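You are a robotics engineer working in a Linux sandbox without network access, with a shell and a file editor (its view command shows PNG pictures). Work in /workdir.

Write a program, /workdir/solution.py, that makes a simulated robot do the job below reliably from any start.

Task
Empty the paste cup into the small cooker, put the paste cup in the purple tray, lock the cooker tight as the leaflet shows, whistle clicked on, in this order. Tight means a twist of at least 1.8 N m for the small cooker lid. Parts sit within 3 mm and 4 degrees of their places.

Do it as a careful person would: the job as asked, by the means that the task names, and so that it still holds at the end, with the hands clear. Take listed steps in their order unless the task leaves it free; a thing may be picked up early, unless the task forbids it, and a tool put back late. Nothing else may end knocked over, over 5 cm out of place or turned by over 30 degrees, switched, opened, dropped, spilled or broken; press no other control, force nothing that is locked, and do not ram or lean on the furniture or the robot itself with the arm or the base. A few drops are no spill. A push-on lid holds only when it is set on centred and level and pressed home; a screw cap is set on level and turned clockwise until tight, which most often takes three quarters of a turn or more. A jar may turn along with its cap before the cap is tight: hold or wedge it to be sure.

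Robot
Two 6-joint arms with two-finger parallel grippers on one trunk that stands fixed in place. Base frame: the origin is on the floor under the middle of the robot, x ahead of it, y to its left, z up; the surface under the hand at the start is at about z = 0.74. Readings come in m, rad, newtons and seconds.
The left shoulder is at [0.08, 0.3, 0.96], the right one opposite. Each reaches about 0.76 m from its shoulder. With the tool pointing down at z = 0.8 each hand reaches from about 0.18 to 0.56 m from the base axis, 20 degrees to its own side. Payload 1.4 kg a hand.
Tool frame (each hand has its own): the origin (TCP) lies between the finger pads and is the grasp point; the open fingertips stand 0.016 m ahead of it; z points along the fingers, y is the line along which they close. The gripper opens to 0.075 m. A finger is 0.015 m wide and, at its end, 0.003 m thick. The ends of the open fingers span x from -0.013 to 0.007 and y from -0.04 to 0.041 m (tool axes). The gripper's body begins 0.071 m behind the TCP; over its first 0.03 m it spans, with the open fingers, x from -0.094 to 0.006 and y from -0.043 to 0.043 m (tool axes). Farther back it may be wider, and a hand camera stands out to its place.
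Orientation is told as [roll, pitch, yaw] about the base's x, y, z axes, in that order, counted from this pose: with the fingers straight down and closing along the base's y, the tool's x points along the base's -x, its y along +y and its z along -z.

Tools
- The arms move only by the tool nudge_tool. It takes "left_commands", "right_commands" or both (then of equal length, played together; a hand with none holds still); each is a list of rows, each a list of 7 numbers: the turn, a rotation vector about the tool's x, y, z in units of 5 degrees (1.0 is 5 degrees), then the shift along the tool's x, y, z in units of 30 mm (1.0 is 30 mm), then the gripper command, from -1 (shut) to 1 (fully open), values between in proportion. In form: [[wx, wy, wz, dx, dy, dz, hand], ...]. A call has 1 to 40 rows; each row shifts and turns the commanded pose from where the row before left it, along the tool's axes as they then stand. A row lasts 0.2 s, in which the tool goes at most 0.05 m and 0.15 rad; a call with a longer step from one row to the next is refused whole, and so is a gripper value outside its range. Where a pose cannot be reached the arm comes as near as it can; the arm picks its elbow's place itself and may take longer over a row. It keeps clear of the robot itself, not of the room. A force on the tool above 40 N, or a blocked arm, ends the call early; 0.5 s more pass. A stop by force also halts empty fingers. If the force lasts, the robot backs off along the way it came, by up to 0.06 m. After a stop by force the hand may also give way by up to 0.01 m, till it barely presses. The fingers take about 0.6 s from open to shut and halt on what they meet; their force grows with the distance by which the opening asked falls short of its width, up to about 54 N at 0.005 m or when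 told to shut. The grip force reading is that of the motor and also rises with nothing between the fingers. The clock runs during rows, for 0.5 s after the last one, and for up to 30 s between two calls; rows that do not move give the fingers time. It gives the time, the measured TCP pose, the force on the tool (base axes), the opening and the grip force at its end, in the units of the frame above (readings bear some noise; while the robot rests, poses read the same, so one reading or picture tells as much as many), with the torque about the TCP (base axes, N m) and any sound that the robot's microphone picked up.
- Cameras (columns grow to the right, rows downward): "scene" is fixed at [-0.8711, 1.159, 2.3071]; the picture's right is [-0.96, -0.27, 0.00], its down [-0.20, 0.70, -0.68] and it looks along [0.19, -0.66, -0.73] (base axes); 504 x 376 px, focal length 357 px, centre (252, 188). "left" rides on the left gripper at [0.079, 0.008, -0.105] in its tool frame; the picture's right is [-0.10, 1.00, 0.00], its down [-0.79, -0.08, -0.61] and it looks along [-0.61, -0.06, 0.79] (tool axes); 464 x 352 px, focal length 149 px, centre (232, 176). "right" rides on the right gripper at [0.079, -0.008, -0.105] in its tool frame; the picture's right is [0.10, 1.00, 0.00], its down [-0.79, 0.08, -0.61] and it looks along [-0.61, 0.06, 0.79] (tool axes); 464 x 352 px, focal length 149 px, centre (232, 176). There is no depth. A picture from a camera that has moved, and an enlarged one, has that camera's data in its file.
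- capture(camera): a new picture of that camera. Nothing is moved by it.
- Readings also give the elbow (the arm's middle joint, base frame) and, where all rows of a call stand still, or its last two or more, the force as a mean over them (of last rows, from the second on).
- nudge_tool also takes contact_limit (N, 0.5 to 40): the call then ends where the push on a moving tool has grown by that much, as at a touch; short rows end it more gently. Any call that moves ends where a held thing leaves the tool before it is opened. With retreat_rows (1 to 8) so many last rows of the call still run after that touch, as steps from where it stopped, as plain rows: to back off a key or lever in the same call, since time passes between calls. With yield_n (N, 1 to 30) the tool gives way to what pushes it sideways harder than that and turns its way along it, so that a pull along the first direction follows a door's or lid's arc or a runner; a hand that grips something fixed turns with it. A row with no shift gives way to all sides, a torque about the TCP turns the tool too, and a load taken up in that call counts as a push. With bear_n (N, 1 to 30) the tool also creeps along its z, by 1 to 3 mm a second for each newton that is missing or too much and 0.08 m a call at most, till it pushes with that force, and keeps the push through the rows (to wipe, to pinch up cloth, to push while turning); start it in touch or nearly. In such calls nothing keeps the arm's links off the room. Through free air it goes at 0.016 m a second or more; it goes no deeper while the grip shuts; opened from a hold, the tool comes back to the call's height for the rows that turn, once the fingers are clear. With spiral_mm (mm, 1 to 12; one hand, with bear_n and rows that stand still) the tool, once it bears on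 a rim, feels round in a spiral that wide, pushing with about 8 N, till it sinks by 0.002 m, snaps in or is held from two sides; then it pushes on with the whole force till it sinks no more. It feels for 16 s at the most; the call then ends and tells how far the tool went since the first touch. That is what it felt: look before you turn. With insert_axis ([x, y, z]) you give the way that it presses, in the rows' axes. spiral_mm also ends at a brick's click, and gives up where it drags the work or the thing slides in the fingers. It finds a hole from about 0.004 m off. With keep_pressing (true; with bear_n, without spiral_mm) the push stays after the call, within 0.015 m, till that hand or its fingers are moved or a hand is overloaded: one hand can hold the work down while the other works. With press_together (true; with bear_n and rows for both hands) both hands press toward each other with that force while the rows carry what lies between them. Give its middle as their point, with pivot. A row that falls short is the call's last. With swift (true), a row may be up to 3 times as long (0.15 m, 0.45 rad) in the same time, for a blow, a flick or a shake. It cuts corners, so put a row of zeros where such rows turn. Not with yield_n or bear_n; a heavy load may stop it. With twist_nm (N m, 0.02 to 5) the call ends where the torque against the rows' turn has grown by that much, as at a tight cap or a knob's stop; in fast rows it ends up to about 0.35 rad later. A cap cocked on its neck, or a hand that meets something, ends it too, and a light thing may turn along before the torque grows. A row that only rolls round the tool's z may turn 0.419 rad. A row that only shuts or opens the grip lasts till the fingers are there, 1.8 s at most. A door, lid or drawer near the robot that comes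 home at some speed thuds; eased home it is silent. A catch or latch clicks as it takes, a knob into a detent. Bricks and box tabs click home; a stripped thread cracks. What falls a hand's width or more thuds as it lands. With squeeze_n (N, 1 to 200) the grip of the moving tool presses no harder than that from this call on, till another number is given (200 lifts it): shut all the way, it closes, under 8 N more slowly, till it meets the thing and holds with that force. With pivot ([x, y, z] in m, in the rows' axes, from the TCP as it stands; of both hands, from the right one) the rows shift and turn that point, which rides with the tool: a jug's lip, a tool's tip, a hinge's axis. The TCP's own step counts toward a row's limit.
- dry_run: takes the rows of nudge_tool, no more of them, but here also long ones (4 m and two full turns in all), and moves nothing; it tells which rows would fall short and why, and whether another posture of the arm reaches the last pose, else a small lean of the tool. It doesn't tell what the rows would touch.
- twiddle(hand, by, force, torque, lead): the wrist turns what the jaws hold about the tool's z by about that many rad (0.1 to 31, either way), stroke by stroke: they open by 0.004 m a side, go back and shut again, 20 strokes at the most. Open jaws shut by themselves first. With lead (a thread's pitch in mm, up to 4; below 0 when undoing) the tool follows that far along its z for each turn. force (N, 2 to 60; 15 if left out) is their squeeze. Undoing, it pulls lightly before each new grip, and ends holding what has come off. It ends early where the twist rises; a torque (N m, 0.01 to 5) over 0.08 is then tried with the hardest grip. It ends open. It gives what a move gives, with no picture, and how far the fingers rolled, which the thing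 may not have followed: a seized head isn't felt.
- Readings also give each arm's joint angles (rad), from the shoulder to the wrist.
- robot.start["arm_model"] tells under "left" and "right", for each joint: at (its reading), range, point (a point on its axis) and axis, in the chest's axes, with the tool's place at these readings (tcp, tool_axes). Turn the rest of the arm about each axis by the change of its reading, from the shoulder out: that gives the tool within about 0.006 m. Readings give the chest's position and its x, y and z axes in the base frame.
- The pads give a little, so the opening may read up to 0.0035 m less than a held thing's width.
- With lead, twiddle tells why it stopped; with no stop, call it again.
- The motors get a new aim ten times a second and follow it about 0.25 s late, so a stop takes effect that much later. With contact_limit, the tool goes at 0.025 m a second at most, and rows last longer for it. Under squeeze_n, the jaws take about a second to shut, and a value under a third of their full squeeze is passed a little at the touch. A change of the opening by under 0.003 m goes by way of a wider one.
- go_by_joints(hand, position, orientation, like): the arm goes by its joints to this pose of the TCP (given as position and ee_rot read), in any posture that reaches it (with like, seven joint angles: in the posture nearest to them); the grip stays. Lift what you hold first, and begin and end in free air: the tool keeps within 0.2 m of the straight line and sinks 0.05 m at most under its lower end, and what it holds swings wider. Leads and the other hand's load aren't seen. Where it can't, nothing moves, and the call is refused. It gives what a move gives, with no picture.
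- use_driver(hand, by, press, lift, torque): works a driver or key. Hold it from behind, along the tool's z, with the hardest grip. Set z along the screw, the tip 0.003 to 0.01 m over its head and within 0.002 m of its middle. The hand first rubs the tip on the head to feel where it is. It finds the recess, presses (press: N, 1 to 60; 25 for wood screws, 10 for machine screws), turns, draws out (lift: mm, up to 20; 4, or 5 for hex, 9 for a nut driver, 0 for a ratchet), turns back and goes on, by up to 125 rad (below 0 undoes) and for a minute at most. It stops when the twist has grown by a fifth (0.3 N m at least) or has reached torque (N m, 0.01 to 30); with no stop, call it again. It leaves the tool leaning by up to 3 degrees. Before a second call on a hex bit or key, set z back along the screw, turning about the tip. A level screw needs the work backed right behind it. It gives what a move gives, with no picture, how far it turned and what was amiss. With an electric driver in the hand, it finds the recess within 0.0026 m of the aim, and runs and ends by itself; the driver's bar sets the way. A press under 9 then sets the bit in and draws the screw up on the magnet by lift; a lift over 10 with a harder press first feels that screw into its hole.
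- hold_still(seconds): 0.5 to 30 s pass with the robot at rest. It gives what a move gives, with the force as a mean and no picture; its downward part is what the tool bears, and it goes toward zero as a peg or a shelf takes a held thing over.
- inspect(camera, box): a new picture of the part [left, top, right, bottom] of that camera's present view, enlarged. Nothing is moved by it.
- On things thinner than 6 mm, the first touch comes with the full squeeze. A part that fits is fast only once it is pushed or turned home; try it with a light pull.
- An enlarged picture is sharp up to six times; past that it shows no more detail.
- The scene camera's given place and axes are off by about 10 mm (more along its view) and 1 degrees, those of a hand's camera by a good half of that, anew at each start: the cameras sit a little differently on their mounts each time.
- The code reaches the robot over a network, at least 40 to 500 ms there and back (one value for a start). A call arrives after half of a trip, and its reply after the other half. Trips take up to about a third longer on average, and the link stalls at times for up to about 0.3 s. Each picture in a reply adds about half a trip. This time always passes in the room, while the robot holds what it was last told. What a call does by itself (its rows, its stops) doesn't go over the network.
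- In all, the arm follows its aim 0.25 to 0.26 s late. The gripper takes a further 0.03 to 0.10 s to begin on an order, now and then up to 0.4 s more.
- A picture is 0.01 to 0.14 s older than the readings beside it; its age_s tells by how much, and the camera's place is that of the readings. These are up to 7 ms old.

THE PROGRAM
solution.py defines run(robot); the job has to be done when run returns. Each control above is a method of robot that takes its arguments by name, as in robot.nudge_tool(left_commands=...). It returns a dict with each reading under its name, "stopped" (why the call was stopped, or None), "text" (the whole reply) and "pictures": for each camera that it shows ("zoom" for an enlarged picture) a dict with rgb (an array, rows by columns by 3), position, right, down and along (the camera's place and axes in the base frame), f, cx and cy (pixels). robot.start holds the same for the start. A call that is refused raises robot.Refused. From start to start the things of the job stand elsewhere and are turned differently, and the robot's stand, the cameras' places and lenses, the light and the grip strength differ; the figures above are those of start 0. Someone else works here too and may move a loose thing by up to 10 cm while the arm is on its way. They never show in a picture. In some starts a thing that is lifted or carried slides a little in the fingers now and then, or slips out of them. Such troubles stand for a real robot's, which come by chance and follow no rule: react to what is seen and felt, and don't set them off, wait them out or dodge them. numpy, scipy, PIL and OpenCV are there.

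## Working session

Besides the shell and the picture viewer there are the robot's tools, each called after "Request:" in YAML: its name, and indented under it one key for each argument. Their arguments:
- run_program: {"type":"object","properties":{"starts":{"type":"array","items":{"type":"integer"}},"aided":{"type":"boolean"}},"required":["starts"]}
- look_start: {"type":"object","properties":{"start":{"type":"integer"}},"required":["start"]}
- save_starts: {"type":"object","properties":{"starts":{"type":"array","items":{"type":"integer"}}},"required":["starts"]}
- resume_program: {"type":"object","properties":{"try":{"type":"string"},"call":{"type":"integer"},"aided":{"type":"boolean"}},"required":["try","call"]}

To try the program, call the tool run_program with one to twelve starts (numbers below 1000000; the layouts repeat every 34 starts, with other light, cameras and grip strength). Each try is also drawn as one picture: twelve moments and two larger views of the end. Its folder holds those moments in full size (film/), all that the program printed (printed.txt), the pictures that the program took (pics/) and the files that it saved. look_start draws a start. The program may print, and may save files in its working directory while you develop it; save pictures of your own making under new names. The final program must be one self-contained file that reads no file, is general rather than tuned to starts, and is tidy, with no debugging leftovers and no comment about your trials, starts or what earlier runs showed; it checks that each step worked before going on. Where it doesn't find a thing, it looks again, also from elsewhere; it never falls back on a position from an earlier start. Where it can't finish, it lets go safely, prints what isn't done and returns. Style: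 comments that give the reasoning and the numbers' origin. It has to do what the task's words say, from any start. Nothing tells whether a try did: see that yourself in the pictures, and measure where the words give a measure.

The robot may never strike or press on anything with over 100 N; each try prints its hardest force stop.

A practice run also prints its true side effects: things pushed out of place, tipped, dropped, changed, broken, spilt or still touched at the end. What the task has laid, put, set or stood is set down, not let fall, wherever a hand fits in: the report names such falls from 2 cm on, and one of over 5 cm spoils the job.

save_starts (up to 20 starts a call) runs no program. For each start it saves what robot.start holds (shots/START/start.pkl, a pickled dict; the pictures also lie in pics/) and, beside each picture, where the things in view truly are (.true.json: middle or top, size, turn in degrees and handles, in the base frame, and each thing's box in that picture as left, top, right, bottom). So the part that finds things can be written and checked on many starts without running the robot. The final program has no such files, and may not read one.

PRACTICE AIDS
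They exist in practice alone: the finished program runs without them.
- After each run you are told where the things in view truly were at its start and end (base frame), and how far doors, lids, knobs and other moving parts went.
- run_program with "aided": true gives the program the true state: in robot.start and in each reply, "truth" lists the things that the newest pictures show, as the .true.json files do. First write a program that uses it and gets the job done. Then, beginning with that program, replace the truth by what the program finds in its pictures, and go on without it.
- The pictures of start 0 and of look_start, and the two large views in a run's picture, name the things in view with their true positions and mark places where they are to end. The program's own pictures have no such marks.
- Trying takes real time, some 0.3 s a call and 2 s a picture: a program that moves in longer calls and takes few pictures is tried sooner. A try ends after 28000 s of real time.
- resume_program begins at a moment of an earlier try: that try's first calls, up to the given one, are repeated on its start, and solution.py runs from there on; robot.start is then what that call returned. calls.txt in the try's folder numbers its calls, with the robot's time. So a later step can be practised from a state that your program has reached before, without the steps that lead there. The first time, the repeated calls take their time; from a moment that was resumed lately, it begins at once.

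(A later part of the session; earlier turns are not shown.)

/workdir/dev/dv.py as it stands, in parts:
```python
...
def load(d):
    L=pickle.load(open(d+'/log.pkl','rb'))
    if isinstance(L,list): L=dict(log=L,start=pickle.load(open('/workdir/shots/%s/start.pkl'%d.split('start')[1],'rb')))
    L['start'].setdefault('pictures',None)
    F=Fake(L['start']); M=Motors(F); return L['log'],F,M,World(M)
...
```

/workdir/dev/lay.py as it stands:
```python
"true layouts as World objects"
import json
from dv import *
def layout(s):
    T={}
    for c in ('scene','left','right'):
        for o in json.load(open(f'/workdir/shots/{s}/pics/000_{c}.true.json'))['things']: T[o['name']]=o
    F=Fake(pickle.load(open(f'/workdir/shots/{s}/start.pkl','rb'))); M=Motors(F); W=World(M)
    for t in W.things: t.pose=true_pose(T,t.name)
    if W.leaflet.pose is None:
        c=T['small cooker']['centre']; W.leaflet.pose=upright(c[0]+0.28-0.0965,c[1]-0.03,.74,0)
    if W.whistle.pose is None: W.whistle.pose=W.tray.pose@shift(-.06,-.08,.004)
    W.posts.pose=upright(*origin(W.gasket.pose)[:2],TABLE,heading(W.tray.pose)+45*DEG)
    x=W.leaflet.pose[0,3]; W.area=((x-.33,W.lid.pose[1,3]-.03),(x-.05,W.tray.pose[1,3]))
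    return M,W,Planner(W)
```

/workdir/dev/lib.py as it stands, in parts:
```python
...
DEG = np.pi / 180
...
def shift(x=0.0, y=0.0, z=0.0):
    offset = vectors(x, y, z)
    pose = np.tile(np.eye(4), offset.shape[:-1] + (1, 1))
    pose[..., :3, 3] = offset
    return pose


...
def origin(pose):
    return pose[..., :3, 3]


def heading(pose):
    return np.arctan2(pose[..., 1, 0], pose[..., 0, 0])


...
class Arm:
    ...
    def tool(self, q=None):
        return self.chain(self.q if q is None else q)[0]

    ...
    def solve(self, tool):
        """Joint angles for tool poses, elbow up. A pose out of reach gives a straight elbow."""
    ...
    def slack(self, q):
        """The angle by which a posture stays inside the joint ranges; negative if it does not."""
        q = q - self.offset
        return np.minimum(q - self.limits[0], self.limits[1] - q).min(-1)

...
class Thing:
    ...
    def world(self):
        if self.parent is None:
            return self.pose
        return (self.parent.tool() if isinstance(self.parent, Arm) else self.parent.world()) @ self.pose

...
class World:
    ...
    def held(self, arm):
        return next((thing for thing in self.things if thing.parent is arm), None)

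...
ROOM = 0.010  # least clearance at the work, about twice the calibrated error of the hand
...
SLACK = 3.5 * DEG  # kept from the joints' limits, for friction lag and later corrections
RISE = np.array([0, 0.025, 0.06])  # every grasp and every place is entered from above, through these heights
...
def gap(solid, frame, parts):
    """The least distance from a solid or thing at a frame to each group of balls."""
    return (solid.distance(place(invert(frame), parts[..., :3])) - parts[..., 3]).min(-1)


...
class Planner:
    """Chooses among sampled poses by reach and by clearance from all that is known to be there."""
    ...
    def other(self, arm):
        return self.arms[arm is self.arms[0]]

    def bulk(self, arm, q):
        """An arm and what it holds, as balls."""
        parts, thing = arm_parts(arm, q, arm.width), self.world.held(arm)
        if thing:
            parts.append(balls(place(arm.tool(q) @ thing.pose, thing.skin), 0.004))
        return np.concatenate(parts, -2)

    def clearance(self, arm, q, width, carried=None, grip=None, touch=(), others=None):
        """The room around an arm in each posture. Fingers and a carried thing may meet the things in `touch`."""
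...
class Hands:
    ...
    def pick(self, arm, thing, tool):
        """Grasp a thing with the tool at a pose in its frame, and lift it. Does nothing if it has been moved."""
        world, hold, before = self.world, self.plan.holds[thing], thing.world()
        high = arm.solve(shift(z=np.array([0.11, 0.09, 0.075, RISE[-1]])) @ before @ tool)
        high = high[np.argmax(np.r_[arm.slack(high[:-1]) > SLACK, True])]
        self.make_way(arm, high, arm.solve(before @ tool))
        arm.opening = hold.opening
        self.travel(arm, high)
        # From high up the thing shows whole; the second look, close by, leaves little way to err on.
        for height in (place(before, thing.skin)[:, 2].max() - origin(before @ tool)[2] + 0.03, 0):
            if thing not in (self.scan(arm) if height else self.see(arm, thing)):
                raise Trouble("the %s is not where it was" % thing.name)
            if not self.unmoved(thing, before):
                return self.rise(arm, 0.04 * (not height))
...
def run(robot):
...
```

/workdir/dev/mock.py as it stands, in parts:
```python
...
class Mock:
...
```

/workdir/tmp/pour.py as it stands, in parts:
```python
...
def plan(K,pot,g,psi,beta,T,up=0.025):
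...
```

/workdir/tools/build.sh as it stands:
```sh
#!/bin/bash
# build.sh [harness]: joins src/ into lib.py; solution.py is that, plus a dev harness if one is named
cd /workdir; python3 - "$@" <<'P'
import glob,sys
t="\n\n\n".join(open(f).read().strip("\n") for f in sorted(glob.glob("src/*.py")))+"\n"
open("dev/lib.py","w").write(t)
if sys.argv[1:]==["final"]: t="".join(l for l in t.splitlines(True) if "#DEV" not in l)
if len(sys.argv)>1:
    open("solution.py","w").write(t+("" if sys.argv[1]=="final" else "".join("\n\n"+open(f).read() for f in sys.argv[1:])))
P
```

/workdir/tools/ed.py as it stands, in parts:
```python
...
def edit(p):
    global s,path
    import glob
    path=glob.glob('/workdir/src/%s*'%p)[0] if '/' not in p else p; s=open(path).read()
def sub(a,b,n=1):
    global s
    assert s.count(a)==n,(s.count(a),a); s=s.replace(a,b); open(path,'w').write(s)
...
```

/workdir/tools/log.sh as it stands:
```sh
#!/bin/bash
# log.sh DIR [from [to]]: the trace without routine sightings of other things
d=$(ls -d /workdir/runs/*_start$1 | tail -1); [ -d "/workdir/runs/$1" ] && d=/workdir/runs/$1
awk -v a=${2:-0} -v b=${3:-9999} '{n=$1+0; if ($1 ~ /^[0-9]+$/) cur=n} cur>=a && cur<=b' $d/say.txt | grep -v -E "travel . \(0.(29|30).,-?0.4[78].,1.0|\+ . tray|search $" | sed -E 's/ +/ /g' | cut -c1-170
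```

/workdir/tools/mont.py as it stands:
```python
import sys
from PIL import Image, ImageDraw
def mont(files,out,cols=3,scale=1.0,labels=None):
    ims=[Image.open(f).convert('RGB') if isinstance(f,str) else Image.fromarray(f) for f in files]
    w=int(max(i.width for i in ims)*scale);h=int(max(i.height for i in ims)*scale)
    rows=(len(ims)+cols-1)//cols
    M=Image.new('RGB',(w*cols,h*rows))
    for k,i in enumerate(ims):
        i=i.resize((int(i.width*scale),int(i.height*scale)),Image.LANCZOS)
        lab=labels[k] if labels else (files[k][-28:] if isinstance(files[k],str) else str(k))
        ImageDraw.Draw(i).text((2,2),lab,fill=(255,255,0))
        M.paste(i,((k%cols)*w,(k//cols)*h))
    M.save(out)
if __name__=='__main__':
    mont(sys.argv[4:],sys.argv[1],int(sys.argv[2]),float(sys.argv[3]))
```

```bash
cd /workdir && export OMP_NUM_THREADS=1 && timeout 500 python3 dev/mock.py -v -xwhistle 5 2>&1 | awk '/click_whistle/{f=1} f' | cut -c1-170 | head -90
```

```text
100 279.7 click_whistle
100 279.8  pick left whistle 
101 283.9   travel l (0.582,0.282,0.875) t48 miss(-0.2,-0.1,0.0,-0.1,0.0,-0.1)
103 287.5   straight l to(0.582,0.284,0.805) miss(0.7,-1.5,-0.7) rot(0.1,-0.0,0.1)
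105 290.7   straight l to(0.582,0.284,0.764) miss(-0.9,-1.3,-1.9) rot(0.2,0.1,-0.1)
105 290.7   settled (0.1,-0.6,-0.8)
106 292.3   jaws l 0 -> 27.2
107 295.3   straight l to(0.581,0.282,0.822) miss(0.1,0.0,1.5) rot(-0.1,-0.1,0.1)
108 296.1  carry whistle 
109 300.0   travel r (0.300,-0.479,1.082) t20 miss(0.0,-0.3,-0.1,0.0,0.0,0.0)
110 305.2     TROUBLE the arm was stopped: left the tool
Trouble: the arm was stopped: left the tool.
110 305.2 recover 
111 310.3  travel l (0.300,0.480,1.079) t19 miss(-0.1,0.1,0.1,-0.1,-0.1,-0.0)
111 310.3  travel r (0.300,-0.479,1.082) t20 miss(0.0,-0.3,-0.1,0.0,0.0,0.0)
111 310.3  search 
112 314.5   travel r (0.471,-0.102,0.932) t5 miss(-0.2,-0.2,0.1,0.1,0.0,-0.1)
113 315.4    detect whistle False 
114 319.9   travel r (0.538,-0.062,1.007) t35 miss(0.1,-0.1,-0.1,0.1,-0.1,-0.1)
115 320.8    detect whistle False 
116 324.6   travel l (0.411,0.171,0.931) t4 miss(-0.1,0.1,-0.2,0.2,0.2,0.0)
117 325.5    detect whistle True  l90
117 325.5  look_at whistle
118 329.3   travel l (0.300,0.480,1.081) t20 miss(0.1,-0.1,-0.0,0.0,-0.1,0.0)
119 333.7   travel r (0.445,-0.084,0.899) t15 miss(0.1,0.1,0.1,0.0,-0.1,0.1)
120 334.5   MISS r tray s0.19
121 335.5   detect whistle True  l90
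121 335.5  look_at lid
122 340.5   travel r (0.404,-0.171,1.077) t24 miss(-0.1,0.1,0.2,-0.1,-0.1,0.1)
123 341.4 click_whistle
123 349.2  pick left whistle 
123 349.2    TROUBLE no free way was found
Trouble: no free way was found.
123 349.2 recover 
123 349.2  travel l (0.300,0.480,1.081) t20 miss(0.1,-0.1,-0.0,0.0,-0.1,0.0)
124 353.0  travel r (0.301,-0.480,1.081) t20 miss(0.1,-0.0,-0.2,-0.1,0.0,0.1)
124 353.0  search 
125 355.6   travel r (0.330,-0.300,1.078) t19 miss(-0.0,0.2,0.1,0.0,0.2,-0.2)
127 359.1   travel l (0.331,0.301,1.079) t20 miss(0.1,0.2,-0.1,-0.2,0.2,0.1)
128 360.0  look_at whistle
129 364.2   travel r (0.445,-0.083,0.900) t15 miss(0.0,-0.1,0.1,0.1,0.0,0.1)
130 365.0   MISS r tray s0.19
131 366.0   detect whistle True  l90
131 366.0  look_at lid
132 370.9   travel r (0.404,-0.170,1.080) t25 miss(-0.0,-0.2,-0.1,-0.0,0.1,-0.1)
133 371.9 click_whistle
133 379.5  TROUBLE no grasp leads on with the whistle
Trouble: no grasp leads on with the whistle.
133 379.5 recover 
134 382.0  travel l (0.300,0.479,1.080) t20 miss(-0.1,-0.1,-0.0,0.0,0.0,-0.1)
135 385.8  travel r (0.301,-0.481,1.079) t19 miss(-0.1,0.3,-0.0,-0.1,0.1,0.1)
135 385.8  search 
136 388.4   travel r (0.330,-0.301,1.079) t19 miss(-0.1,0.1,0.2,-0.1,0.0,-0.1)
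138 391.9   travel l (0.331,0.300,1.080) t19 miss(-0.1,0.1,-0.0,-0.1,-0.0,-0.0)
139 392.8  look_at whistle
140 397.0   travel r (0.445,-0.084,0.900) t15 miss(0.1,-0.1,-0.0,0.2,-0.2,0.0)
141 397.9   MISS r tray s0.19
142 398.8   detect whistle True  l90
142 398.8  look_at lid
143 403.8   travel r (0.404,-0.169,1.078) t24 miss(-0.1,0.1,-0.1,0.1,0.1,0.1)
144 404.8 click_whistle
144 411.4  pick left whistle 
144 411.4    TROUBLE no free way was found
Trouble: no free way was found.
144 411.4 recover 
145 414.0  travel l (0.299,0.480,1.082) t20 miss(0.1,-0.4,-0.0,0.1,0.1,0.1)
146 417.8  travel r (0.299,-0.479,1.079) t19 miss(0.1,0.1,0.2,0.1,-0.1,0.0)
146 417.8  search 
147 420.3   travel r (0.330,-0.300,1.081) t20 miss(0.0,-0.2,0.1,-0.1,0.1,-0.1)
149 423.8   travel l (0.330,0.300,1.079) t19 miss(0.1,-0.0,0.2,-0.1,-0.1,-0.1)
150 424.7  look_at whistle
151 428.9   travel r (0.446,-0.083,0.899) t14 miss(0.0,0.1,-0.0,-0.3,-0.0,0.0)
152 429.7   MISS r tray s0.19
153 430.7   detect whistle True  l90
153 430.7  look_at lid
154 435.7   travel r (0.404,-0.170,1.079) t24 miss(0.0,0.1,-0.2,0.1,-0.2,-0.1)
155 436.6 click_whistle
155 445.6  pick left whistle 
155 445.7    TROUBLE no free way was found
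Trouble: no free way was found.
155 445.7 recover 
156 448.2  travel l (0.300,0.479,1.080) t20 miss(-0.1,-0.1,0.0,-0.1,-0.0,-0.0)
157 452.0  travel r (0.299,-0.481,1.079) t19 miss(-0.1,0.0,0.1,0.1,-0.1,-0.1)
157 452.0  search 
158 454.6   travel r (0.330,-0.300,1.082) t20 miss(0.0,-0.3,-0.1,-0.2,0.0,-0.1)
160 458.0   travel l (0.330,0.301,1.081) t20 miss(0.1,-0.2,-0.0,-0.1,0.0,-0.0)
161 459.0  look_at whistle
162 463.2   travel r (0.444,-0.084,0.899) t14 miss(-0.1,0.1,0.1,0.1,0.2,0.1)
163 464.0   MISS r tray s0.19
164 464.9   detect whistle True  l90
```

```bash
cd /workdir && cat > tmp/t1.py <<'P'
import sys; sys.argv=['x','-xwhistle']; sys.path[:0]=['/workdir/dev']
import mock; from mock import *
r=Planner.route
def route(P,arm,goal,detours=True):
    o=r(P,arm,goal,detours)
    if o is None and detours:
        c=P.world.held(arm); oth=P.bulk(P.other(arm),P.other(arm).q)
        print('noway',arm.name,origin(arm.tool(goal)),P.clearance(arm,np.array([arm.q,goal]),max(arm.width,arm.opening),c,c and c.pose,others=oth),P.clearance(arm,np.array([arm.q,goal]),max(arm.width,arm.opening),c,c and c.pose),arm.slack(goal)/DEG)
        for t in P.world.things: print(t.name,origin(t.world()),heading(t.world())/DEG,gap(t,t.world(),P.bulk(arm,goal)))
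        raise SystemExit
    return o
Planner.route=route
mock.MOCK=Mock(5,False); lib.run(mock.MOCK)
P
OMP_NUM_THREADS=1 python3 tmp/t1.py
```

```text
Trouble: the arm was stopped: left the tool.
noway left [ 0.551  -0.035   0.8438] [ 0.1042 -0.001 ] [ 0.1042 -0.001 ] 7.78322103514483
tray [0.5333 0.1921 0.74  ] -173.0 0.1019349308628636
pot [ 0.5178 -0.1322  0.74  ] 179.0 0.0043363735634458465
lid [ 0.5181 -0.132   0.838 ] 179.0 -0.0005510780463420374
cup [0.4626 0.2547 0.744 ] 56.75046566729541 0.13082640144744562
gasket [ 0.5176 -0.1314  0.845 ] -51.480084010224836 0.007616241587647107
whistle [ 0.5509 -0.026   0.7538] -89.31878998386482 0.06070458811488959
posts [0.5401 0.1383 0.74  ] -128.0 0.09466275375761907
leaflet [ 0.6916 -0.2113  0.74  ] 0.0 0.11113008477803014
```

```bash
cd /workdir && PYTHONPATH=tools python3 - <<'P'
from ed import *
edit('60')
sub('''        high = arm.solve(shift(z=np.array([0.11, 0.09, 0.075, RISE[-1]])) @ before @ tool)
        high = high[np.argmax(np.r_[arm.slack(high[:-1]) > SLACK, True])]
''','''        high = arm.solve(shift(z=np.array([0.11, 0.09, 0.075, RISE[-1], 0.15])) @ before @ tool)
        room = self.plan.clearance(arm, high, hold.opening)
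        high = high[np.argmax((arm.slack(high) > 0.9 * SLACK) & (room > 0.4 * ROOM))]
''')
P
cat tools/ed.py; tools/build.sh dev/rec.py dev/h_trace.py; OMP_NUM_THREADS=1 timeout 500 python3 dev/mock.py -xwhistle 5 2>&1 | cut -c1-250
```

```text
s=path=None
def edit(p):
    global s,path
    import glob
    path=glob.glob('/workdir/src/%s*'%p)[0] if '/' not in p else p; s=open(path).read()
def sub(a,b,n=1):
    global s
    assert s.count(a)==n,(s.count(a),a); s=s.replace(a,b); open(path,'w').write(s)
def between(a,b,new):
    global s
    assert s.count(a)==1,(s.count(a),a)
    i=s.index(a); j=s.index(b,i) if b else len(s); s=s[:i]+new+s[j:]; open(path,'w').write(s)
5 t556 c197 p68 C31 g0.7 l2.8/25.2 fell(0.55,-0.03,-89) w@136 W_143 w@91 W_166 w@78 w2.4  | the arm was stopped: left the tool. the whistle cannot be brought to its place as it is held. OK 
```

Request:
run_program:
  starts: [5,2,4,7,8,10,11,12]
  aided: true

```text
start 5: the program ran to its end; ended at 576 s after 235 calls; force stops 0; side effects: none; picture: runs/031_start5/film.png
truly, at the start (base frame, m): paste cup middle [0.458, -0.315, 0.776], turned -94.0 degrees; small cooker middle [0.464, -0.131, 0.794], turned 179.0 degrees; kanji tray top [0.533, 0.192, 0.744], turned -173.0 degrees; gasket middle [0.54, 0.138, 0.757], turned -173.0 degrees; small cooker lid middle [0.482, -0.557, 0.765], turned 127.0 degrees; red-topped whistle middle [0.582, 0.284, 0.759], turned 7.0 degrees; purple tray middle [0.533, 0.192, 0.747], turned -173.0 degrees; leaflet middle [0.788, -0.211, 0.873], turned -88.0 degrees
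truly, at the end (base frame, m): paste cup middle [0.464, 0.255, 0.78], turned -40.0 degrees; small cooker middle [0.464, -0.133, 0.794], turned 170.0 degrees; kanji tray top [0.533, 0.192, 0.744], turned -173.0 degrees; small cooker lid middle [0.456, -0.133, 0.862], turned 171.0 degrees; red-topped whistle middle [0.518, -0.143, 0.889], turned 2.0 degrees
Trouble: the arm was stopped: stopped in row 10 (right hand): the held thing left the tool; the commanded pose is now the measured one.
Trouble: the arm was stopped: stopped in row 10 (right hand): the held thing left the tool; the commanded pose is now the measured one.
Trouble: the lid is not where it was.
All steps are done.

start 2: the program ran to its end; ended at 389 s after 153 calls; force stops 0; side effects: none; picture: runs/031_start2/film.png
truly, at the start (base frame, m): paste cup middle [0.444, -0.33, 0.776], turned -97.0 degrees; small cooker middle [0.509, -0.157, 0.794], turned 150.0 degrees; kanji tray top [0.479, 0.125, 0.744], turned 89.0 degrees; gasket middle [0.424, 0.126, 0.757], turned 89.0 degrees; small cooker lid middle [0.52, -0.529, 0.765], turned -172.0 degrees; red-topped whistle middle [0.563, 0.064, 0.759], turned -91.0 degrees; purple tray middle [0.479, 0.125, 0.747], turned 89.0 degrees; leaflet middle [0.787, -0.185, 0.873], turned -90.0 degrees
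truly, at the end (base frame, m): paste cup middle [0.568, 0.18, 0.78], turned -50.0 degrees; small cooker middle [0.507, -0.156, 0.794], turned 144.0 degrees; kanji tray top [0.479, 0.125, 0.744], turned 89.0 degrees; small cooker lid middle [0.5, -0.152, 0.862], turned 145.0 degrees; red-topped whistle middle [0.552, -0.188, 0.889], turned -116.0 degrees
All steps are done.

start 4: the program ran to its end; ended at 194 s after 64 calls; force stops 0; side effects: none; picture: runs/031_start4/film.png
truly, at the start (base frame, m): paste cup middle [0.378, -0.295, 0.776], turned -91.0 degrees; small cooker middle [0.459, -0.107, 0.794], turned 150.0 degrees; kanji tray top [0.444, 0.246, 0.744], turned -171.0 degrees; gasket middle [0.453, 0.192, 0.757], turned -171.0 degrees; small cooker lid middle [0.454, -0.471, 0.765], turned 176.0 degrees; red-topped whistle middle [0.49, 0.34, 0.759], turned 9.0 degrees; purple tray middle [0.444, 0.246, 0.747], turned -171.0 degrees; leaflet middle [0.737, -0.135, 0.873], turned -90.0 degrees
truly, at the end (base frame, m): paste cup middle [0.448, -0.051, 0.766], turned 101.0 degrees; small cooker middle [0.459, -0.107, 0.794], turned 150.0 degrees; kanji tray top [0.444, 0.246, 0.744], turned -171.0 degrees; gasket middle [0.453, 0.192, 0.757], turned -171.0 degrees; small cooker lid middle [0.454, -0.471, 0.765], turned 176.0 degrees; red-topped whistle middle [0.49, 0.34, 0.759], turned 9.0 degrees; purple tray middle [0.444, 0.246, 0.747], turned -171.0 degrees; leaflet middle [0.737, -0.135, 0.873], turned -90.0 degrees
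Trouble: the arm was stopped: stopped in row 33 (right hand): the held thing left the tool; the commanded pose is now the measured one.
Trouble: the cup is not where it was.
Trouble: the cup is not where it was.
Trouble: the cup is not where it was.

start 7: the program ran to its end; ended at 405 s after 172 calls; force stops 0; side effects: none; picture: runs/031_start7/film.png
truly, at the start (base frame, m): paste cup middle [0.443, -0.171, 0.776], turned -85.0 degrees; small cooker middle [0.503, -0.011, 0.794], turned 153.0 degrees; gasket middle [0.483, 0.397, 0.757], turned 101.0 degrees; small cooker lid middle [0.501, -0.331, 0.765], turned 176.0 degrees; red-topped whistle middle [0.632, 0.365, 0.759], turned -79.0 degrees; purple tray middle [0.537, 0.408, 0.747], turned 101.0 degrees
truly, at the end (base frame, m): paste cup middle [0.63, 0.49, 0.78], turned -5.0 degrees; small cooker middle [0.504, -0.012, 0.794], turned 145.0 degrees; kanji tray top [0.537, 0.408, 0.744], turned 101.0 degrees; small cooker lid middle [0.497, -0.008, 0.862], turned 146.0 degrees; red-topped whistle middle [0.549, -0.044, 0.889], turned -125.0 degrees; purple tray middle [0.537, 0.408, 0.747], turned 101.0 degrees
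Trouble: the whistle is not where it was.
All steps are done.

start 8: the program ran to its end; ended at 413 s after 176 calls; force stops 0; side effects: none; picture: runs/031_start8/film.png
truly, at the start (base frame, m): paste cup middle [0.419, -0.271, 0.776], turned 165.0 degrees; small cooker middle [0.405, -0.082, 0.794], turned -169.0 degrees; kanji tray top [0.43, 0.248, 0.744], turned -157.0 degrees; gasket middle [0.451, 0.198, 0.757], turned -157.0 degrees; small cooker lid middle [0.441, -0.5, 0.765], turned 33.0 degrees; red-topped whistle middle [0.453, 0.35, 0.759], turned 23.0 degrees; purple tray middle [0.43, 0.248, 0.747], turned -157.0 degrees; leaflet middle [0.723, -0.112, 0.873], turned -88.0 degrees
truly, at the end (base frame, m): paste cup middle [0.348, 0.271, 0.78], turned -123.0 degrees; small cooker middle [0.403, -0.084, 0.794], turned -174.0 degrees; kanji tray top [0.43, 0.248, 0.744], turned -157.0 degrees; small cooker lid middle [0.396, -0.085, 0.862], turned -174.0 degrees; red-topped whistle middle [0.458, -0.078, 0.889], turned -23.0 degrees; purple tray middle [0.43, 0.248, 0.747], turned -157.0 degrees
All steps are done.

start 10: the program ran to its end; ended at 684 s after 204 calls; force stops 0; side effects: none; picture: runs/031_start10/film.png
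truly, at the start (base frame, m): paste cup middle [0.395, -0.183, 0.776], turned -85.0 degrees; small cooker middle [0.459, -0.007, 0.794], turned 150.0 degrees; kanji tray top [0.452, 0.349, 0.744], turned -171.0 degrees; gasket middle [0.461, 0.295, 0.757], turned -171.0 degrees; small cooker lid middle [0.527, -0.431, 0.765], turned 18.0 degrees; red-topped whistle middle [0.498, 0.442, 0.759], turned 9.0 degrees; purple tray middle [0.452, 0.349, 0.747], turned -171.0 degrees; leaflet middle [0.737, -0.035, 0.873], turned -90.0 degrees
truly, at the end (base frame, m): paste cup middle [0.389, 0.451, 0.78], turned -13.0 degrees; small cooker middle [0.459, -0.009, 0.794], turned 151.0 degrees; kanji tray top [0.452, 0.349, 0.744], turned -171.0 degrees; gasket middle [0.508, -0.035, 0.848], turned 143.0 degrees; small cooker lid middle [0.396, -0.095, 0.807], turned 157.0 degrees; red-topped whistle middle [0.498, 0.443, 0.759], turned 9.0 degrees; purple tray middle [0.452, 0.349, 0.747], turned -171.0 degrees
Trouble: the lid is not tight.
Trouble: the lid turns freely.
Trouble: the arm was stopped: stopped in row 12 (left hand): the held thing left the tool; the commanded pose is now the measured one.
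Trouble: not found: lid.

start 11: the program ran to its end; ended at 108 s after 45 calls; force stops 0; side effects: none; picture: runs/031_start11/film.png
truly, at the start (base frame, m): paste cup middle [0.268, -0.098, 0.776], turned -88.0 degrees; small cooker middle [0.369, 0.065, 0.794], turned -174.0 degrees; kanji tray top [0.416, 0.439, 0.744], turned -92.0 degrees; gasket middle [0.471, 0.438, 0.757], turned -92.0 degrees; small cooker lid middle [0.398, -0.32, 0.765], turned -82.0 degrees; red-topped whistle middle [0.332, 0.502, 0.759], turned 88.0 degrees; purple tray middle [0.416, 0.439, 0.747], turned -92.0 degrees; leaflet middle [0.671, 0.003, 0.873], turned -90.0 degrees
truly, at the end (base frame, m): paste cup middle [0.268, -0.098, 0.776], turned -95.0 degrees; small cooker middle [0.369, 0.065, 0.794], turned -174.0 degrees; kanji tray top [0.416, 0.439, 0.744], turned -92.0 degrees; gasket middle [0.471, 0.438, 0.757], turned -92.0 degrees; small cooker lid middle [0.398, -0.32, 0.765], turned -82.0 degrees; leaflet middle [0.671, 0.003, 0.873], turned -90.0 degrees
Trouble: the arm fell short.
Trouble: the arm fell short.
Trouble: the arm fell short.
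Trouble: the cup is not in the hand.

start 12: the program ran to its end; ended at 337 s after 138 calls; force stops 0; side effects: none; picture: runs/031_start12/film.png
truly, at the start (base frame, m): paste cup middle [0.448, -0.17, 0.776], turned -87.0 degrees; small cooker middle [0.509, -0.007, 0.794], turned 150.0 degrees; kanji tray top [0.532, 0.387, 0.744], turned -92.0 degrees; gasket middle [0.587, 0.385, 0.757], turned -92.0 degrees; small cooker lid middle [0.481, -0.316, 0.765], turned -176.0 degrees; red-topped whistle middle [0.449, 0.449, 0.759], turned 88.0 degrees; purple tray middle [0.532, 0.387, 0.747], turned -92.0 degrees
truly, at the end (base frame, m): paste cup middle [0.425, 0.326, 0.78], turned -30.0 degrees; small cooker middle [0.509, -0.007, 0.794], turned 147.0 degrees; kanji tray top [0.533, 0.387, 0.744], turned -92.0 degrees; small cooker lid middle [0.502, -0.004, 0.862], turned 148.0 degrees; red-topped whistle middle [0.555, -0.037, 0.889], turned 95.0 degrees; purple tray middle [0.533, 0.387, 0.747], turned -92.0 degrees
Trouble: the cup is not where it was.
All steps are done.
```

```bash
cd /workdir; tools/log.sh 031_start4 12 45 2>/dev/null; echo; echo ======; tools/log.sh 031_start11 8 45 2>/dev/null
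```

```text
 12 28.7 straight r to(0.382,-0.290,0.843) miss(-3.4,-0.4,-3.2) rot(-0.2,0.4,0.5)
 13 28.7 + r cup s1.0 at(0.3816,-0.2907,0.7409) l0.5 err(3.6,4.3,0.9) 0.80/0.42 !2
 14 31.9 straight r to(0.382,-0.291,0.788) miss(-2.4,0.9,-1.7) rot(-0.2,0.3,-0.2)
 14 31.9 settled (-0.8,0.7,-0.4)
 15 33.3 jaws r 0 -> 52.9
 16 36.6 straight r to(0.380,-0.290,0.847) miss(-0.1,-0.1,0.7) rot(0.0,-0.0,-0.1)
 17 36.6 MISS r cup s0.4 at(0.3809,-0.2896,0.8016) l0.4 err(7.9,5.4,31.6) 0.33/0.24 !5
 19 48.6 travel r (0.493,-0.096,0.909) t53 miss(-0.3,-0.7,0.5,-0.0,1.0,-0.6)
 20 53.4 travel l (0.564,0.107,1.004) t44 miss(0.1,-0.1,-0.0,0.2,0.2,-0.0)
 22 56.4 + r cup s0.4 at(0.4887,-0.0691,0.8743) l28.4 tilt28 mid(11.1,-15.7,21.1) 0.65/0.24 !4
 23 56.4 + l pot s0.8 at(0.5101,-0.1319,0.7398)y151.1 l0.1 err(4.3,2.1,-0.2)y1.1 0.74/0.50 0.98/1.05 !6
 23 56.4 MISS l lid s0.6 at(0.5273,-0.4744,0.7398)y177.9 l0.2 err(11.0,0.9,-0.2)y1.9 0.39/0.27 0.84/0.53 !3
 TEXT right joints allow a turn about the tool's z of: [0.873, -3.316]
 TEXT stopped in row 33 (right hand): the held thing left the tool; the commanded pose is now the measured one
 29 88.6 TROUBLE the arm was stopped: stopped in row 33 (right hand): the held thing left the tool; the commanded pose is now the measured one
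 29 88.6 LOST cup (0.506,-0.084,0.871)
 29 88.6 recover 
 32 100.5 travel r (0.476,-0.088,0.973) t15 miss(0.1,-0.6,1.1,-1.0,0.4,0.3)
 33 100.5 + r pot s0.9 at(0.5096,-0.1313,0.7398)y151.6 l0.0 err(3.9,2.7,-0.2)y1.6 0.93/0.72 0.76/0.76 !5
 33 100.5 detect cup False 0.07,0.22,0 0.28,0.43,0 0.21,0.25,88 0.19,0.19,88 0.19,0.33,88 0.47,0.57,88 0.30,0.11,88 0.00,0.05,8
 33 100.5 + r gasket s1.0 at(0.4482,0.1935,0.7519) l0.5 err(-4.8,1.5,-2.1) 0.88/0.64 !10
 33 100.5 + r whistle s0.9 at(0.4828,0.3417,0.7401) l0.0 err(-7.2,1.7,-3.9) 0.87/0.49 !6
 34 108.8 travel r (0.455,-0.109,0.930) t5 miss(-0.2,0.7,-0.0,0.7,0.7,-0.7)
 35 108.8 + r pot s0.8 at(0.5092,-0.1315,0.7399)y151.3 l0.1 err(3.4,2.5,-0.1)y1.3 0.98/0.75 0.88/0.91 !4
 35 108.8 + r lid s0.5 at(0.5267,-0.4740,0.7399)y177.9 l0.1 err(10.3,1.4,-0.1)y1.9 0.71/0.68 0.88/0.89 !2
 35 108.8 detect cup False 0.00,0.34,0 0.26,0.40,0 0.28,0.24,88 0.12,0.06,88 0.35,0.83,88 0.00,0.06,88 0.06,0.30,88 0.46,0.64,8
 36 116.8 travel r (0.381,-0.072,0.974) t15 miss(-0.3,-0.0,-0.2,0.1,0.2,0.4)
 37 116.8 + r pot s0.9 at(0.5149,-0.1305,0.7400)y151.0 l0.1 err(9.1,3.5,0.0)y1.0 0.93/0.82 0.98/0.73 !2
 37 116.8 detect cup False 0.26,0.35,0 0.00,0.40,0 0.07,0.23,0 0.00,-0.04,88 0.00,0.13,88 0.00,0.08,88 0.10,0.25,88 0.16,0.21,8
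 37 116.8 + r gasket s1.0 at(0.4548,0.1961,0.7511) l0.1 err(1.8,4.1,-2.9) 0.87/0.58 !3
 37 116.8 + r whistle s0.9 at(0.4904,0.3468,0.7403) l0.2 err(0.4,6.8,-3.7) 0.91/0.49 !4
 38 122.9 travel r (0.504,-0.181,0.971) t15 miss(-0.2,-0.2,0.7,-0.6,-0.0,0.1)
 39 122.9 + r pot s0.9 at(0.5095,-0.1310,0.7398)y151.8 l0.1 err(3.7,3.0,-0.2)y1.8 0.99/0.84 0.93/0.81 !2
 39 122.9 + r lid s0.3 at(0.5268,-0.4731,0.7399)y177.9 l0.1 err(10.5,2.3,-0.1)y1.9 0.91/0.93 !3
 39 122.9 detect cup False 0.14,0.40,0 0.16,0.40,0 0.00,0.23,88 0.17,0.21,88 0.12,0.38,88 0.17,0.45,88 0.41,0.59,88 0.00,0.14,8
 39 122.9 + r gasket s0.9 at(0.4471,0.1942,0.7515) l0.3 err(-5.9,2.2,-2.5) 0.89/0.66 !2
 39 122.9 + r whistle s0.9 at(0.4813,0.3428,0.7403) l0.6 err(-8.7,2.8,-3.7) 0.82/0.62 !4
 40 129.6 travel r (0.328,-0.302,1.080) t19 miss(-0.7,-0.3,0.2,0.3,0.5,-0.6)
 41 129.6 + r pot s1.0 at(0.5090,-0.1321,0.7400)y151.3 l0.1 err(3.3,1.9,0.0)y1.3 0.87/0.66 0.93/0.92 !6
 41 129.6 + r lid s0.9 at(0.5265,-0.4733,0.7399)y177.2 l0.2 err(10.2,2.0,-0.1)y1.2 0.88/0.82 0.71/1.02 !3
 41 129.6 detect cup False 0.12,0.43,0 0.54,0.73,0 0.14,0.12,0 0.20,0.34,88 0.15,0.10,88 0.15,0.25,88 0.22,0.36,88 0.00,0.13,88
 41 129.6 + r gasket s1.0 at(0.4475,0.1940,0.7511) l0.2 err(-5.5,2.0,-2.9) 0.88/0.58 !2
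 41 129.6 + r whistle s0.9 at(0.4821,0.3411,0.7406) l0.8 err(-7.9,1.1,-3.4) 0.91/0.54 !2
 42 136.3 travel l (0.327,0.299,1.080) t19 miss(-0.1,-0.1,-0.0,0.6,0.3,-1.0)
 43 136.3 + l pot s0.8 at(0.5083,-0.1323,0.7400)y151.0 l0.2 err(2.6,1.7,-0.0)y1.0 0.79/0.57 0.87/0.97 !1
 43 136.3 + l lid s0.4 at(0.5247,-0.4738,0.7398)y177.0 l0.2 err(8.3,1.6,-0.2)y1.0 0.91/0.81 !5
 43 136.3 detect cup True 0.07,0.15,0 0.18,0.32,0 0.29,0.25,88 0.20,0.21,88 0.24,0.22,88 0.17,0.13,88 0.16,0.08,88 0.20,0.17,8 l103
 43 136.3 + l cup s0.5 at(0.4146,-0.0632,0.7648) l103.5 tilt88 mid(1.6,-9.5,-9.3) 0.76/0.50 !10
 43 136.3 + l gasket s1.0 at(0.4483,0.1929,0.7515) l0.4 err(-4.7,0.9,-2.5) 0.92/0.61 !5
 43 136.3 + l whistle s0.9 at(0.4833,0.3400,0.7411) l0.6 err(-6.7,-0.0,-2.9) 0.95/0.33 !2
 43 136.3 look_at cup
 44 145.9 travel r (0.426,-0.037,0.907) t5 miss(0.2,0.2,-1.3,-0.0,0.3,0.2)
 45 145.9 + r pot s0.5 at(0.5091,-0.1321,0.7402)y151.0 l0.2 err(3.3,1.9,0.2)y1.0 0.87/0.92 1.00/1.07 !6
 45 145.9 + r gasket s1.0 at(0.4487,0.1938,0.7518) l0.3 err(-4.3,1.8,-2.2) 0.87/0.66 !6
 45 145.9 + r whistle s0.9 at(0.4841,0.3402,0.7412) l1.0 err(-5.9,0.2,-2.8) 0.71/0.57 !0

======
 9 27.3 travel l (0.273,-0.094,0.894) t54 miss(-0.1,-0.1,0.5,0.3,0.5,-0.1)
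 10 27.3 + l lid s0.7 at(0.3982,-0.2549,0.7401)y-81.1 l0.1 err(8.9,3.2,0.1)y0.9 0.74/0.85 0.96/0.42 !2
 10 27.3 + l cup s0.9 at(0.2748,-0.0973,0.7398) l0.1 err(6.8,0.7,-0.2) 0.96/0.52 !8
 TEXT left hand out of reach, approached as far as the arm can: row 3 (row 3: the arm would meet the robot's body; short by 0.007 m and 0.0 rad)
 11 29.5 straight l to(0.275,-0.097,0.842) miss(-1.6,4.6,32.9) rot(-1.1,1.6,0.9)
 12 29.5 + l cup s0.9 at(0.2751,-0.0971,0.7399) l0.0 err(7.1,0.9,-0.1) 0.98/0.41 !3
 TEXT left hand out of reach, approached as far as the arm can: row 2 (row 2: the arm would meet the robot's body; short by 0.006 m and 0.0 rad)
 13 31.0 TROUBLE the arm fell short
 13 31.0 recover 
 14 33.4 TROUBLE the arm fell short
 14 33.4 recover 
 15 35.9 straight l to(0.282,-0.106,0.955) miss(11.6,-16.6,-18.3) rot(0.6,-3.2,-0.7)
 17 43.3 travel r (0.329,-0.301,1.081) t19 miss(-0.3,0.0,-0.3,0.3,0.2,0.1)
 18 43.3 + r pot s0.7 at(0.4273,0.0735,0.7400)y-173.6 l0.4 err(4.6,2.8,0.0)y0.4 0.84/0.65 0.96/0.92 !3
 18 43.3 + r lid s0.9 at(0.3969,-0.2567,0.7402)y-81.9 l0.2 err(7.6,1.4,0.2)y0.1 0.97/0.45 0.65/0.60 !3
 18 43.3 + r cup s0.7 at(0.2740,-0.0974,0.7398) l0.1 err(6.0,0.6,-0.2) 0.87/0.77 !1
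 18 43.3 + r gasket s0.5 at(0.4710,0.4415,0.7518) l0.6 err(-0.0,3.5,-2.2) 0.80/0.49 !1
 18 43.3 look_at cup
 19 48.0 travel r (0.292,-0.070,0.919) t4 miss(-0.1,0.2,0.2,-0.3,0.0,-0.3)
 20 48.0 + r pot s0.6 at(0.4267,0.0738,0.7400)y-174.1 l0.4 err(4.0,3.2,0.0)y-0.1 0.76/0.61 1.00/1.15 !9
 20 48.0 + r lid s0.4 at(0.3954,-0.2567,0.7401)y-82.2 l0.2 err(6.1,1.4,0.1)y-0.2 0.91/0.82 !7
 20 48.0 + r cup s0.9 at(0.2734,-0.0978,0.7398) l0.1 err(5.4,0.2,-0.2) 0.86/0.47 !0
 21 48.0 detect cup True 0.53,0.51,0 0.00,0.24,88 0.13,0.25,88 0.18,0.39,88 0.25,0.19,88 0.00,0.10,88 0.15,0.09,88 0.18,0.21, l0
 21 48.0 empty_cup
 21 48.0 pick left cup 
 23 63.3 travel l (0.276,-0.094,0.905) t55 miss(0.5,-1.5,0.6,-0.1,0.2,0.3)
 24 63.3 + l lid s0.8 at(0.3954,-0.2564,0.7401)y-81.8 l0.2 err(6.1,1.7,0.1)y0.2 0.90/0.92 0.93/0.41 !3
 24 63.3 + l cup s0.8 at(0.2729,-0.0977,0.7401) l0.1 err(4.9,0.3,0.1) 0.96/0.57 !2
 TEXT left hand out of reach, approached as far as the arm can: row 5 (row 5: the arm would meet the robot's body; short by 0.009 m and 0.0 rad)
 25 65.9 straight l to(0.273,-0.098,0.842) miss(1.1,4.9,31.1) rot(-0.5,-0.7,0.5)
 26 65.9 + l cup s0.9 at(0.2726,-0.0976,0.7402) l0.1 err(4.6,0.4,0.2) 1.00/0.40 !1
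 TEXT left hand out of reach, approached as far as the arm can: row 3 (row 3: the arm would meet the robot's body; short by 0.008 m and 0.0 rad)
 27 67.5 TROUBLE the arm fell short
 27 67.5 recover 
 28 70.0 straight l to(0.275,-0.093,0.924) miss(1.6,-4.2,-44.1) rot(0.0,0.9,0.2)
 30 77.4 travel r (0.328,-0.300,1.080) t20 miss(0.1,-0.4,0.3,0.0,-0.1,0.1)
 31 77.4 + r pot s0.8 at(0.4271,0.0727,0.7401)y-173.9 l0.3 err(4.4,2.1,0.1)y0.1 0.83/0.65 0.96/0.95 !1
 31 77.4 + r lid s0.9 at(0.3951,-0.2565,0.7401)y-82.2 l0.2 err(5.8,1.6,0.1)y-0.2 0.96/0.48 0.65/0.59 !1
 31 77.4 + r cup s0.7 at(0.2729,-0.0977,0.7402) l0.1 err(4.9,0.3,0.2) 0.87/0.77 !1
 31 77.4 + r gasket s0.5 at(0.4718,0.4407,0.7519) l0.6 err(0.8,2.7,-2.1) 0.78/0.50 !1
 31 77.4 look_at cup
 32 82.2 travel r (0.288,-0.070,0.921) t5 miss(0.1,-0.4,0.7,-0.3,0.5,0.1)
 33 82.2 + r pot s0.6 at(0.4266,0.0724,0.7401)y-174.1 l0.3 err(3.9,1.8,0.1)y-0.1 0.84/0.68 1.00/1.15 !6
 33 82.2 + r lid s0.4 at(0.3949,-0.2564,0.7401)y-82.2 l0.1 err(5.6,1.7,0.1)y-0.2 0.90/0.82 !1
 33 82.2 + r cup s0.9 at(0.2729,-0.0974,0.7402) l0.1 err(4.9,0.6,0.2) 0.90/0.45 !0
 33 82.2 + r gasket s0.2 at(0.4717,0.4406,0.7519) l0.6 err(0.7,2.6,-2.1) 0.60/0.33 !1
 34 82.2 detect cup True 0.57,0.46,0 0.15,0.44,88 0.04,0.11,88 0.11,0.16,88 0.24,0.36,88 0.10,0.28,88 0.18,0.32,88 0.09,0.19, l0
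 34 82.2 empty_cup
 34 82.2 pick left cup 
 36 97.7 travel l (0.272,-0.104,0.893) t54 miss(-0.2,1.6,-1.1,-0.3,-0.4,-1.1)
 37 97.7 + l lid s0.7 at(0.3949,-0.2561,0.7401)y-81.9 l0.2 err(5.6,2.0,0.1)y0.1 0.88/0.96 0.98/0.44 !1
 37 97.7 + l cup s0.8 at(0.2724,-0.0973,0.7401) l0.1 err(4.4,0.7,0.1) 0.98/0.59 !1
 38 100.9 straight l to(0.272,-0.097,0.842) miss(1.1,-4.3,-1.7) rot(0.1,-0.2,-0.3)
 39 100.9 + l cup s0.9 at(0.2723,-0.0974,0.7401) l0.0 err(4.3,0.6,0.1) 1.00/0.58 !1
 TEXT left hand out of reach, approached as far as the arm can: row 4 (row 4: the arm would meet the robot's body; short by 0.011 m and 0.0 rad)
 40 102.8 straight l to(0.272,-0.097,0.787) miss(2.5,-3.9,33.9) rot(-0.2,0.1,-0.3)
 TEXT left hand out of reach, approached as far as the arm can: row 1 (row 1: the arm would meet the robot's body; short by 0.011 m and 0.035 rad)
 41 103.6 adjust(0.00,2.00,0.00,-2.00,-0.44,0.00)
 TEXT left hand out of reach, approached as far as the arm can: row 1 (row 1: the arm would meet the robot's body; short by 0.008 m and 0.0 rad)
 42 104.5 adjust(0.00,2.00,0.00,-2.00,-0.44,0.00)
 TEXT left hand out of reach, approached as far as the arm can: row 1 (row 1: the arm would meet the robot's body; short by 0.008 m and 0.0 rad)
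 43 105.3 adjust(0.00,2.00,0.00,-2.00,-0.44,0.00)
 TEXT left hand out of reach, approached as far as the arm can: row 1 (row 1: the arm would meet the robot's body; short by 0.01 m and 0.0 rad)
 44 106.1 adjust(0.00,2.00,0.00,-2.00,-0.42,0.00)
 44 106.1 settled (2.6,-0.2,8.1)
 45 107.5 jaws l 0 -> 0.0
 45 107.5 TROUBLE the cup is not in the hand
ABORTED
real 181 s, 45 calls, 17 pictures {'inspect': 13, 'nudge_tool': 108, 'capture': 20} cpu 35
```

View /workdir/runs/031_start4/film.png

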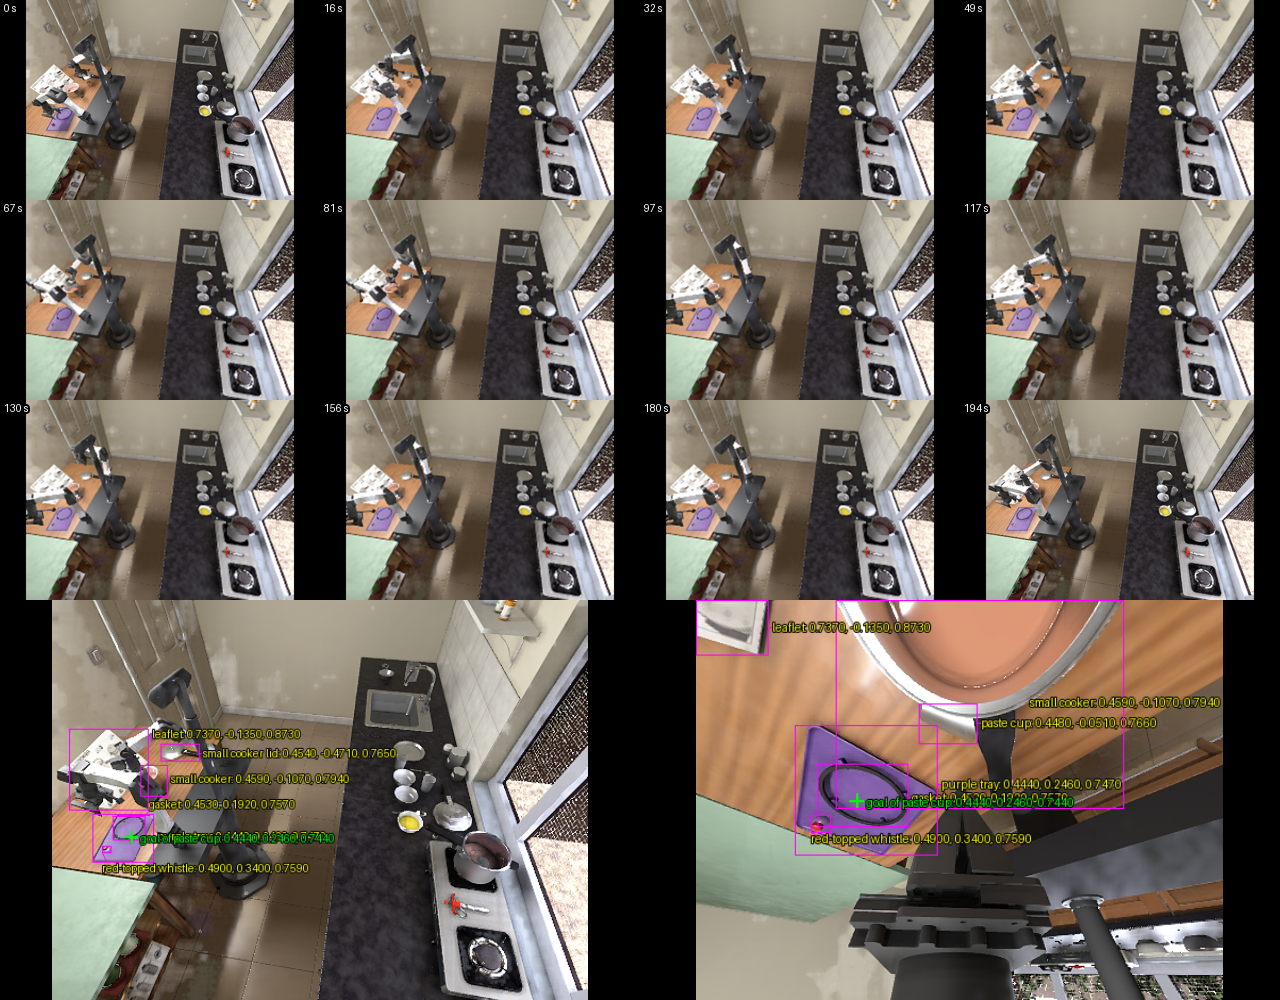

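```bash
cd /workdir && python3 tools/mont.py tmp/m.png 3 0.55 runs/031_start4/v013.jpg runs/031_start4/v017.jpg runs/031_start4/v022.jpg runs/031_start4/v023.jpg runs/031_start4/v035.jpg runs/031_start4/v045.jpg; python3 - <<'P'
import pickle,numpy as np
np.set_printoptions(precision=4,suppress=True,linewidth=200)
L=pickle.load(open('/workdir/runs/031_start4/log.pkl','rb'))
for n,m in L['moves']:
    if 13<n<31: print(n,round(m['time_s'],1),np.array(m['right_position']),m['right_width'],m['right_grip_force'],m['right_contact_force'],m.get('right_mean force'),m['right_wrist_torque'],m['stopped'])
for e in L['log']:
    if 12<e['n']<36: print(e['n'],e['truth']['paste cup'], 'paste cup' in e['fresh'])
P
```

```text
14 31.9 [ 0.3807 -0.2918  0.7853] 0.0749 0.0 [-0.1, -0.7, 1.3] None [0.01, 0.05, 0.0] None
15 33.3 [ 0.3815 -0.2924  0.7863] 0.0529 53.3 [0.1, 0.2, -0.1] [0.18, -0.22, 0.2] [-0.01, -0.03, -0.02] None
16 36.6 [ 0.3814 -0.2932  0.8474] 0.0547 54.0 [0.6, 0.3, -2.0] None [0.0, -0.06, -0.02] None
18 41.1 [ 0.3819 -0.2933  0.8479] 0.0547 54.5 [-0.7, 1.4, -2.9] None [0.01, 0.0, 0.0] None
19 48.6 [ 0.4909 -0.0956  0.9078] 0.0533 54.2 [-2.3, -2.0, -1.2] None [0.01, 0.03, 0.0] None
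20 53.4 [ 0.4914 -0.0951  0.9081] 0.0533 53.9 [-1.3, -2.5, -0.9] None [0.04, 0.05, 0.05] None
21 56.4 [ 0.4951 -0.0906  0.9164] 0.0533 54.2 [3.1, 0.8, -0.3] None [-0.09, 0.01, 0.06] None
24 66.5 [ 0.4999 -0.1126  0.9213] 0.0534 53.4 [-2.4, 0.3, 0.2] None [-0.1, -0.05, -0.02] None
25 69.5 [ 0.5036 -0.1252  0.956 ] 0.0534 53.5 [0.0, -0.7, 0.8] None [-0.05, -0.01, -0.02] None
26 74.3 [ 0.5036 -0.1256  0.9558] 0.0534 53.1 [0.0, -0.3, 0.5] [0.13, -0.28, 0.22] [-0.06, -0.01, 0.02] None
27 77.4 [ 0.5022 -0.1268  0.9528] 0.0531 53.1 [-0.4, 0.1, 0.9] None [-0.07, -0.02, -0.02] None
28 81.2 [ 0.5022 -0.1272  0.9531] 0.0531 53.2 [-0.6, -1.0, 0.2] [-0.2, -0.19, 0.2] [-0.04, 0.0, 0.0] None
29 88.6 [ 0.5006 -0.084   0.9175] 0.0 27.0 [0.2, -0.4, 0.2] None [-0.02, -0.03, -0.01] stopped in row 33 (right hand): the held thing left the tool; the commanded pose is now the measured one
30 92.7 [ 0.5007 -0.0836  0.9172] 0.0 26.8 [0.6, 0.2, 0.0] None [-0.07, 0.02, 0.0] None
13 {'name': 'paste cup', 'centre': [0.378, -0.295, 0.776], 'size': [0.056, 0.056, 0.072], 'yaw': -91.0, 'tilt': 0, 'foot_top_z': [0.74, 0.812]} True
17 {'name': 'paste cup', 'centre': [0.373, -0.295, 0.807], 'size': [0.056, 0.056, 0.072], 'yaw': -91.0, 'tilt': 1, 'foot_top_z': [0.77, 0.844]} True
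22 {'name': 'paste cup', 'centre': [0.484, -0.069, 0.885], 'size': [0.056, 0.056, 0.072], 'yaw': -164.0, 'tilt': 28, 'foot_top_z': [0.84, 0.93]} True
23 {'name': 'paste cup', 'centre': [0.484, -0.069, 0.885], 'size': [0.056, 0.056, 0.072], 'yaw': -164.0, 'tilt': 28, 'foot_top_z': [0.84, 0.93]} True
33 {'name': 'paste cup', 'centre': [0.448, -0.051, 0.766], 'size': [0.056, 0.056, 0.072], 'yaw': 101.0, 'tilt': 88, 'foot_top_z': [0.733, 0.8]} True
35 {'name': 'paste cup', 'centre': [0.448, -0.051, 0.766], 'size': [0.056, 0.056, 0.072], 'yaw': 101.0, 'tilt': 88, 'foot_top_z': [0.733, 0.8]} True
```

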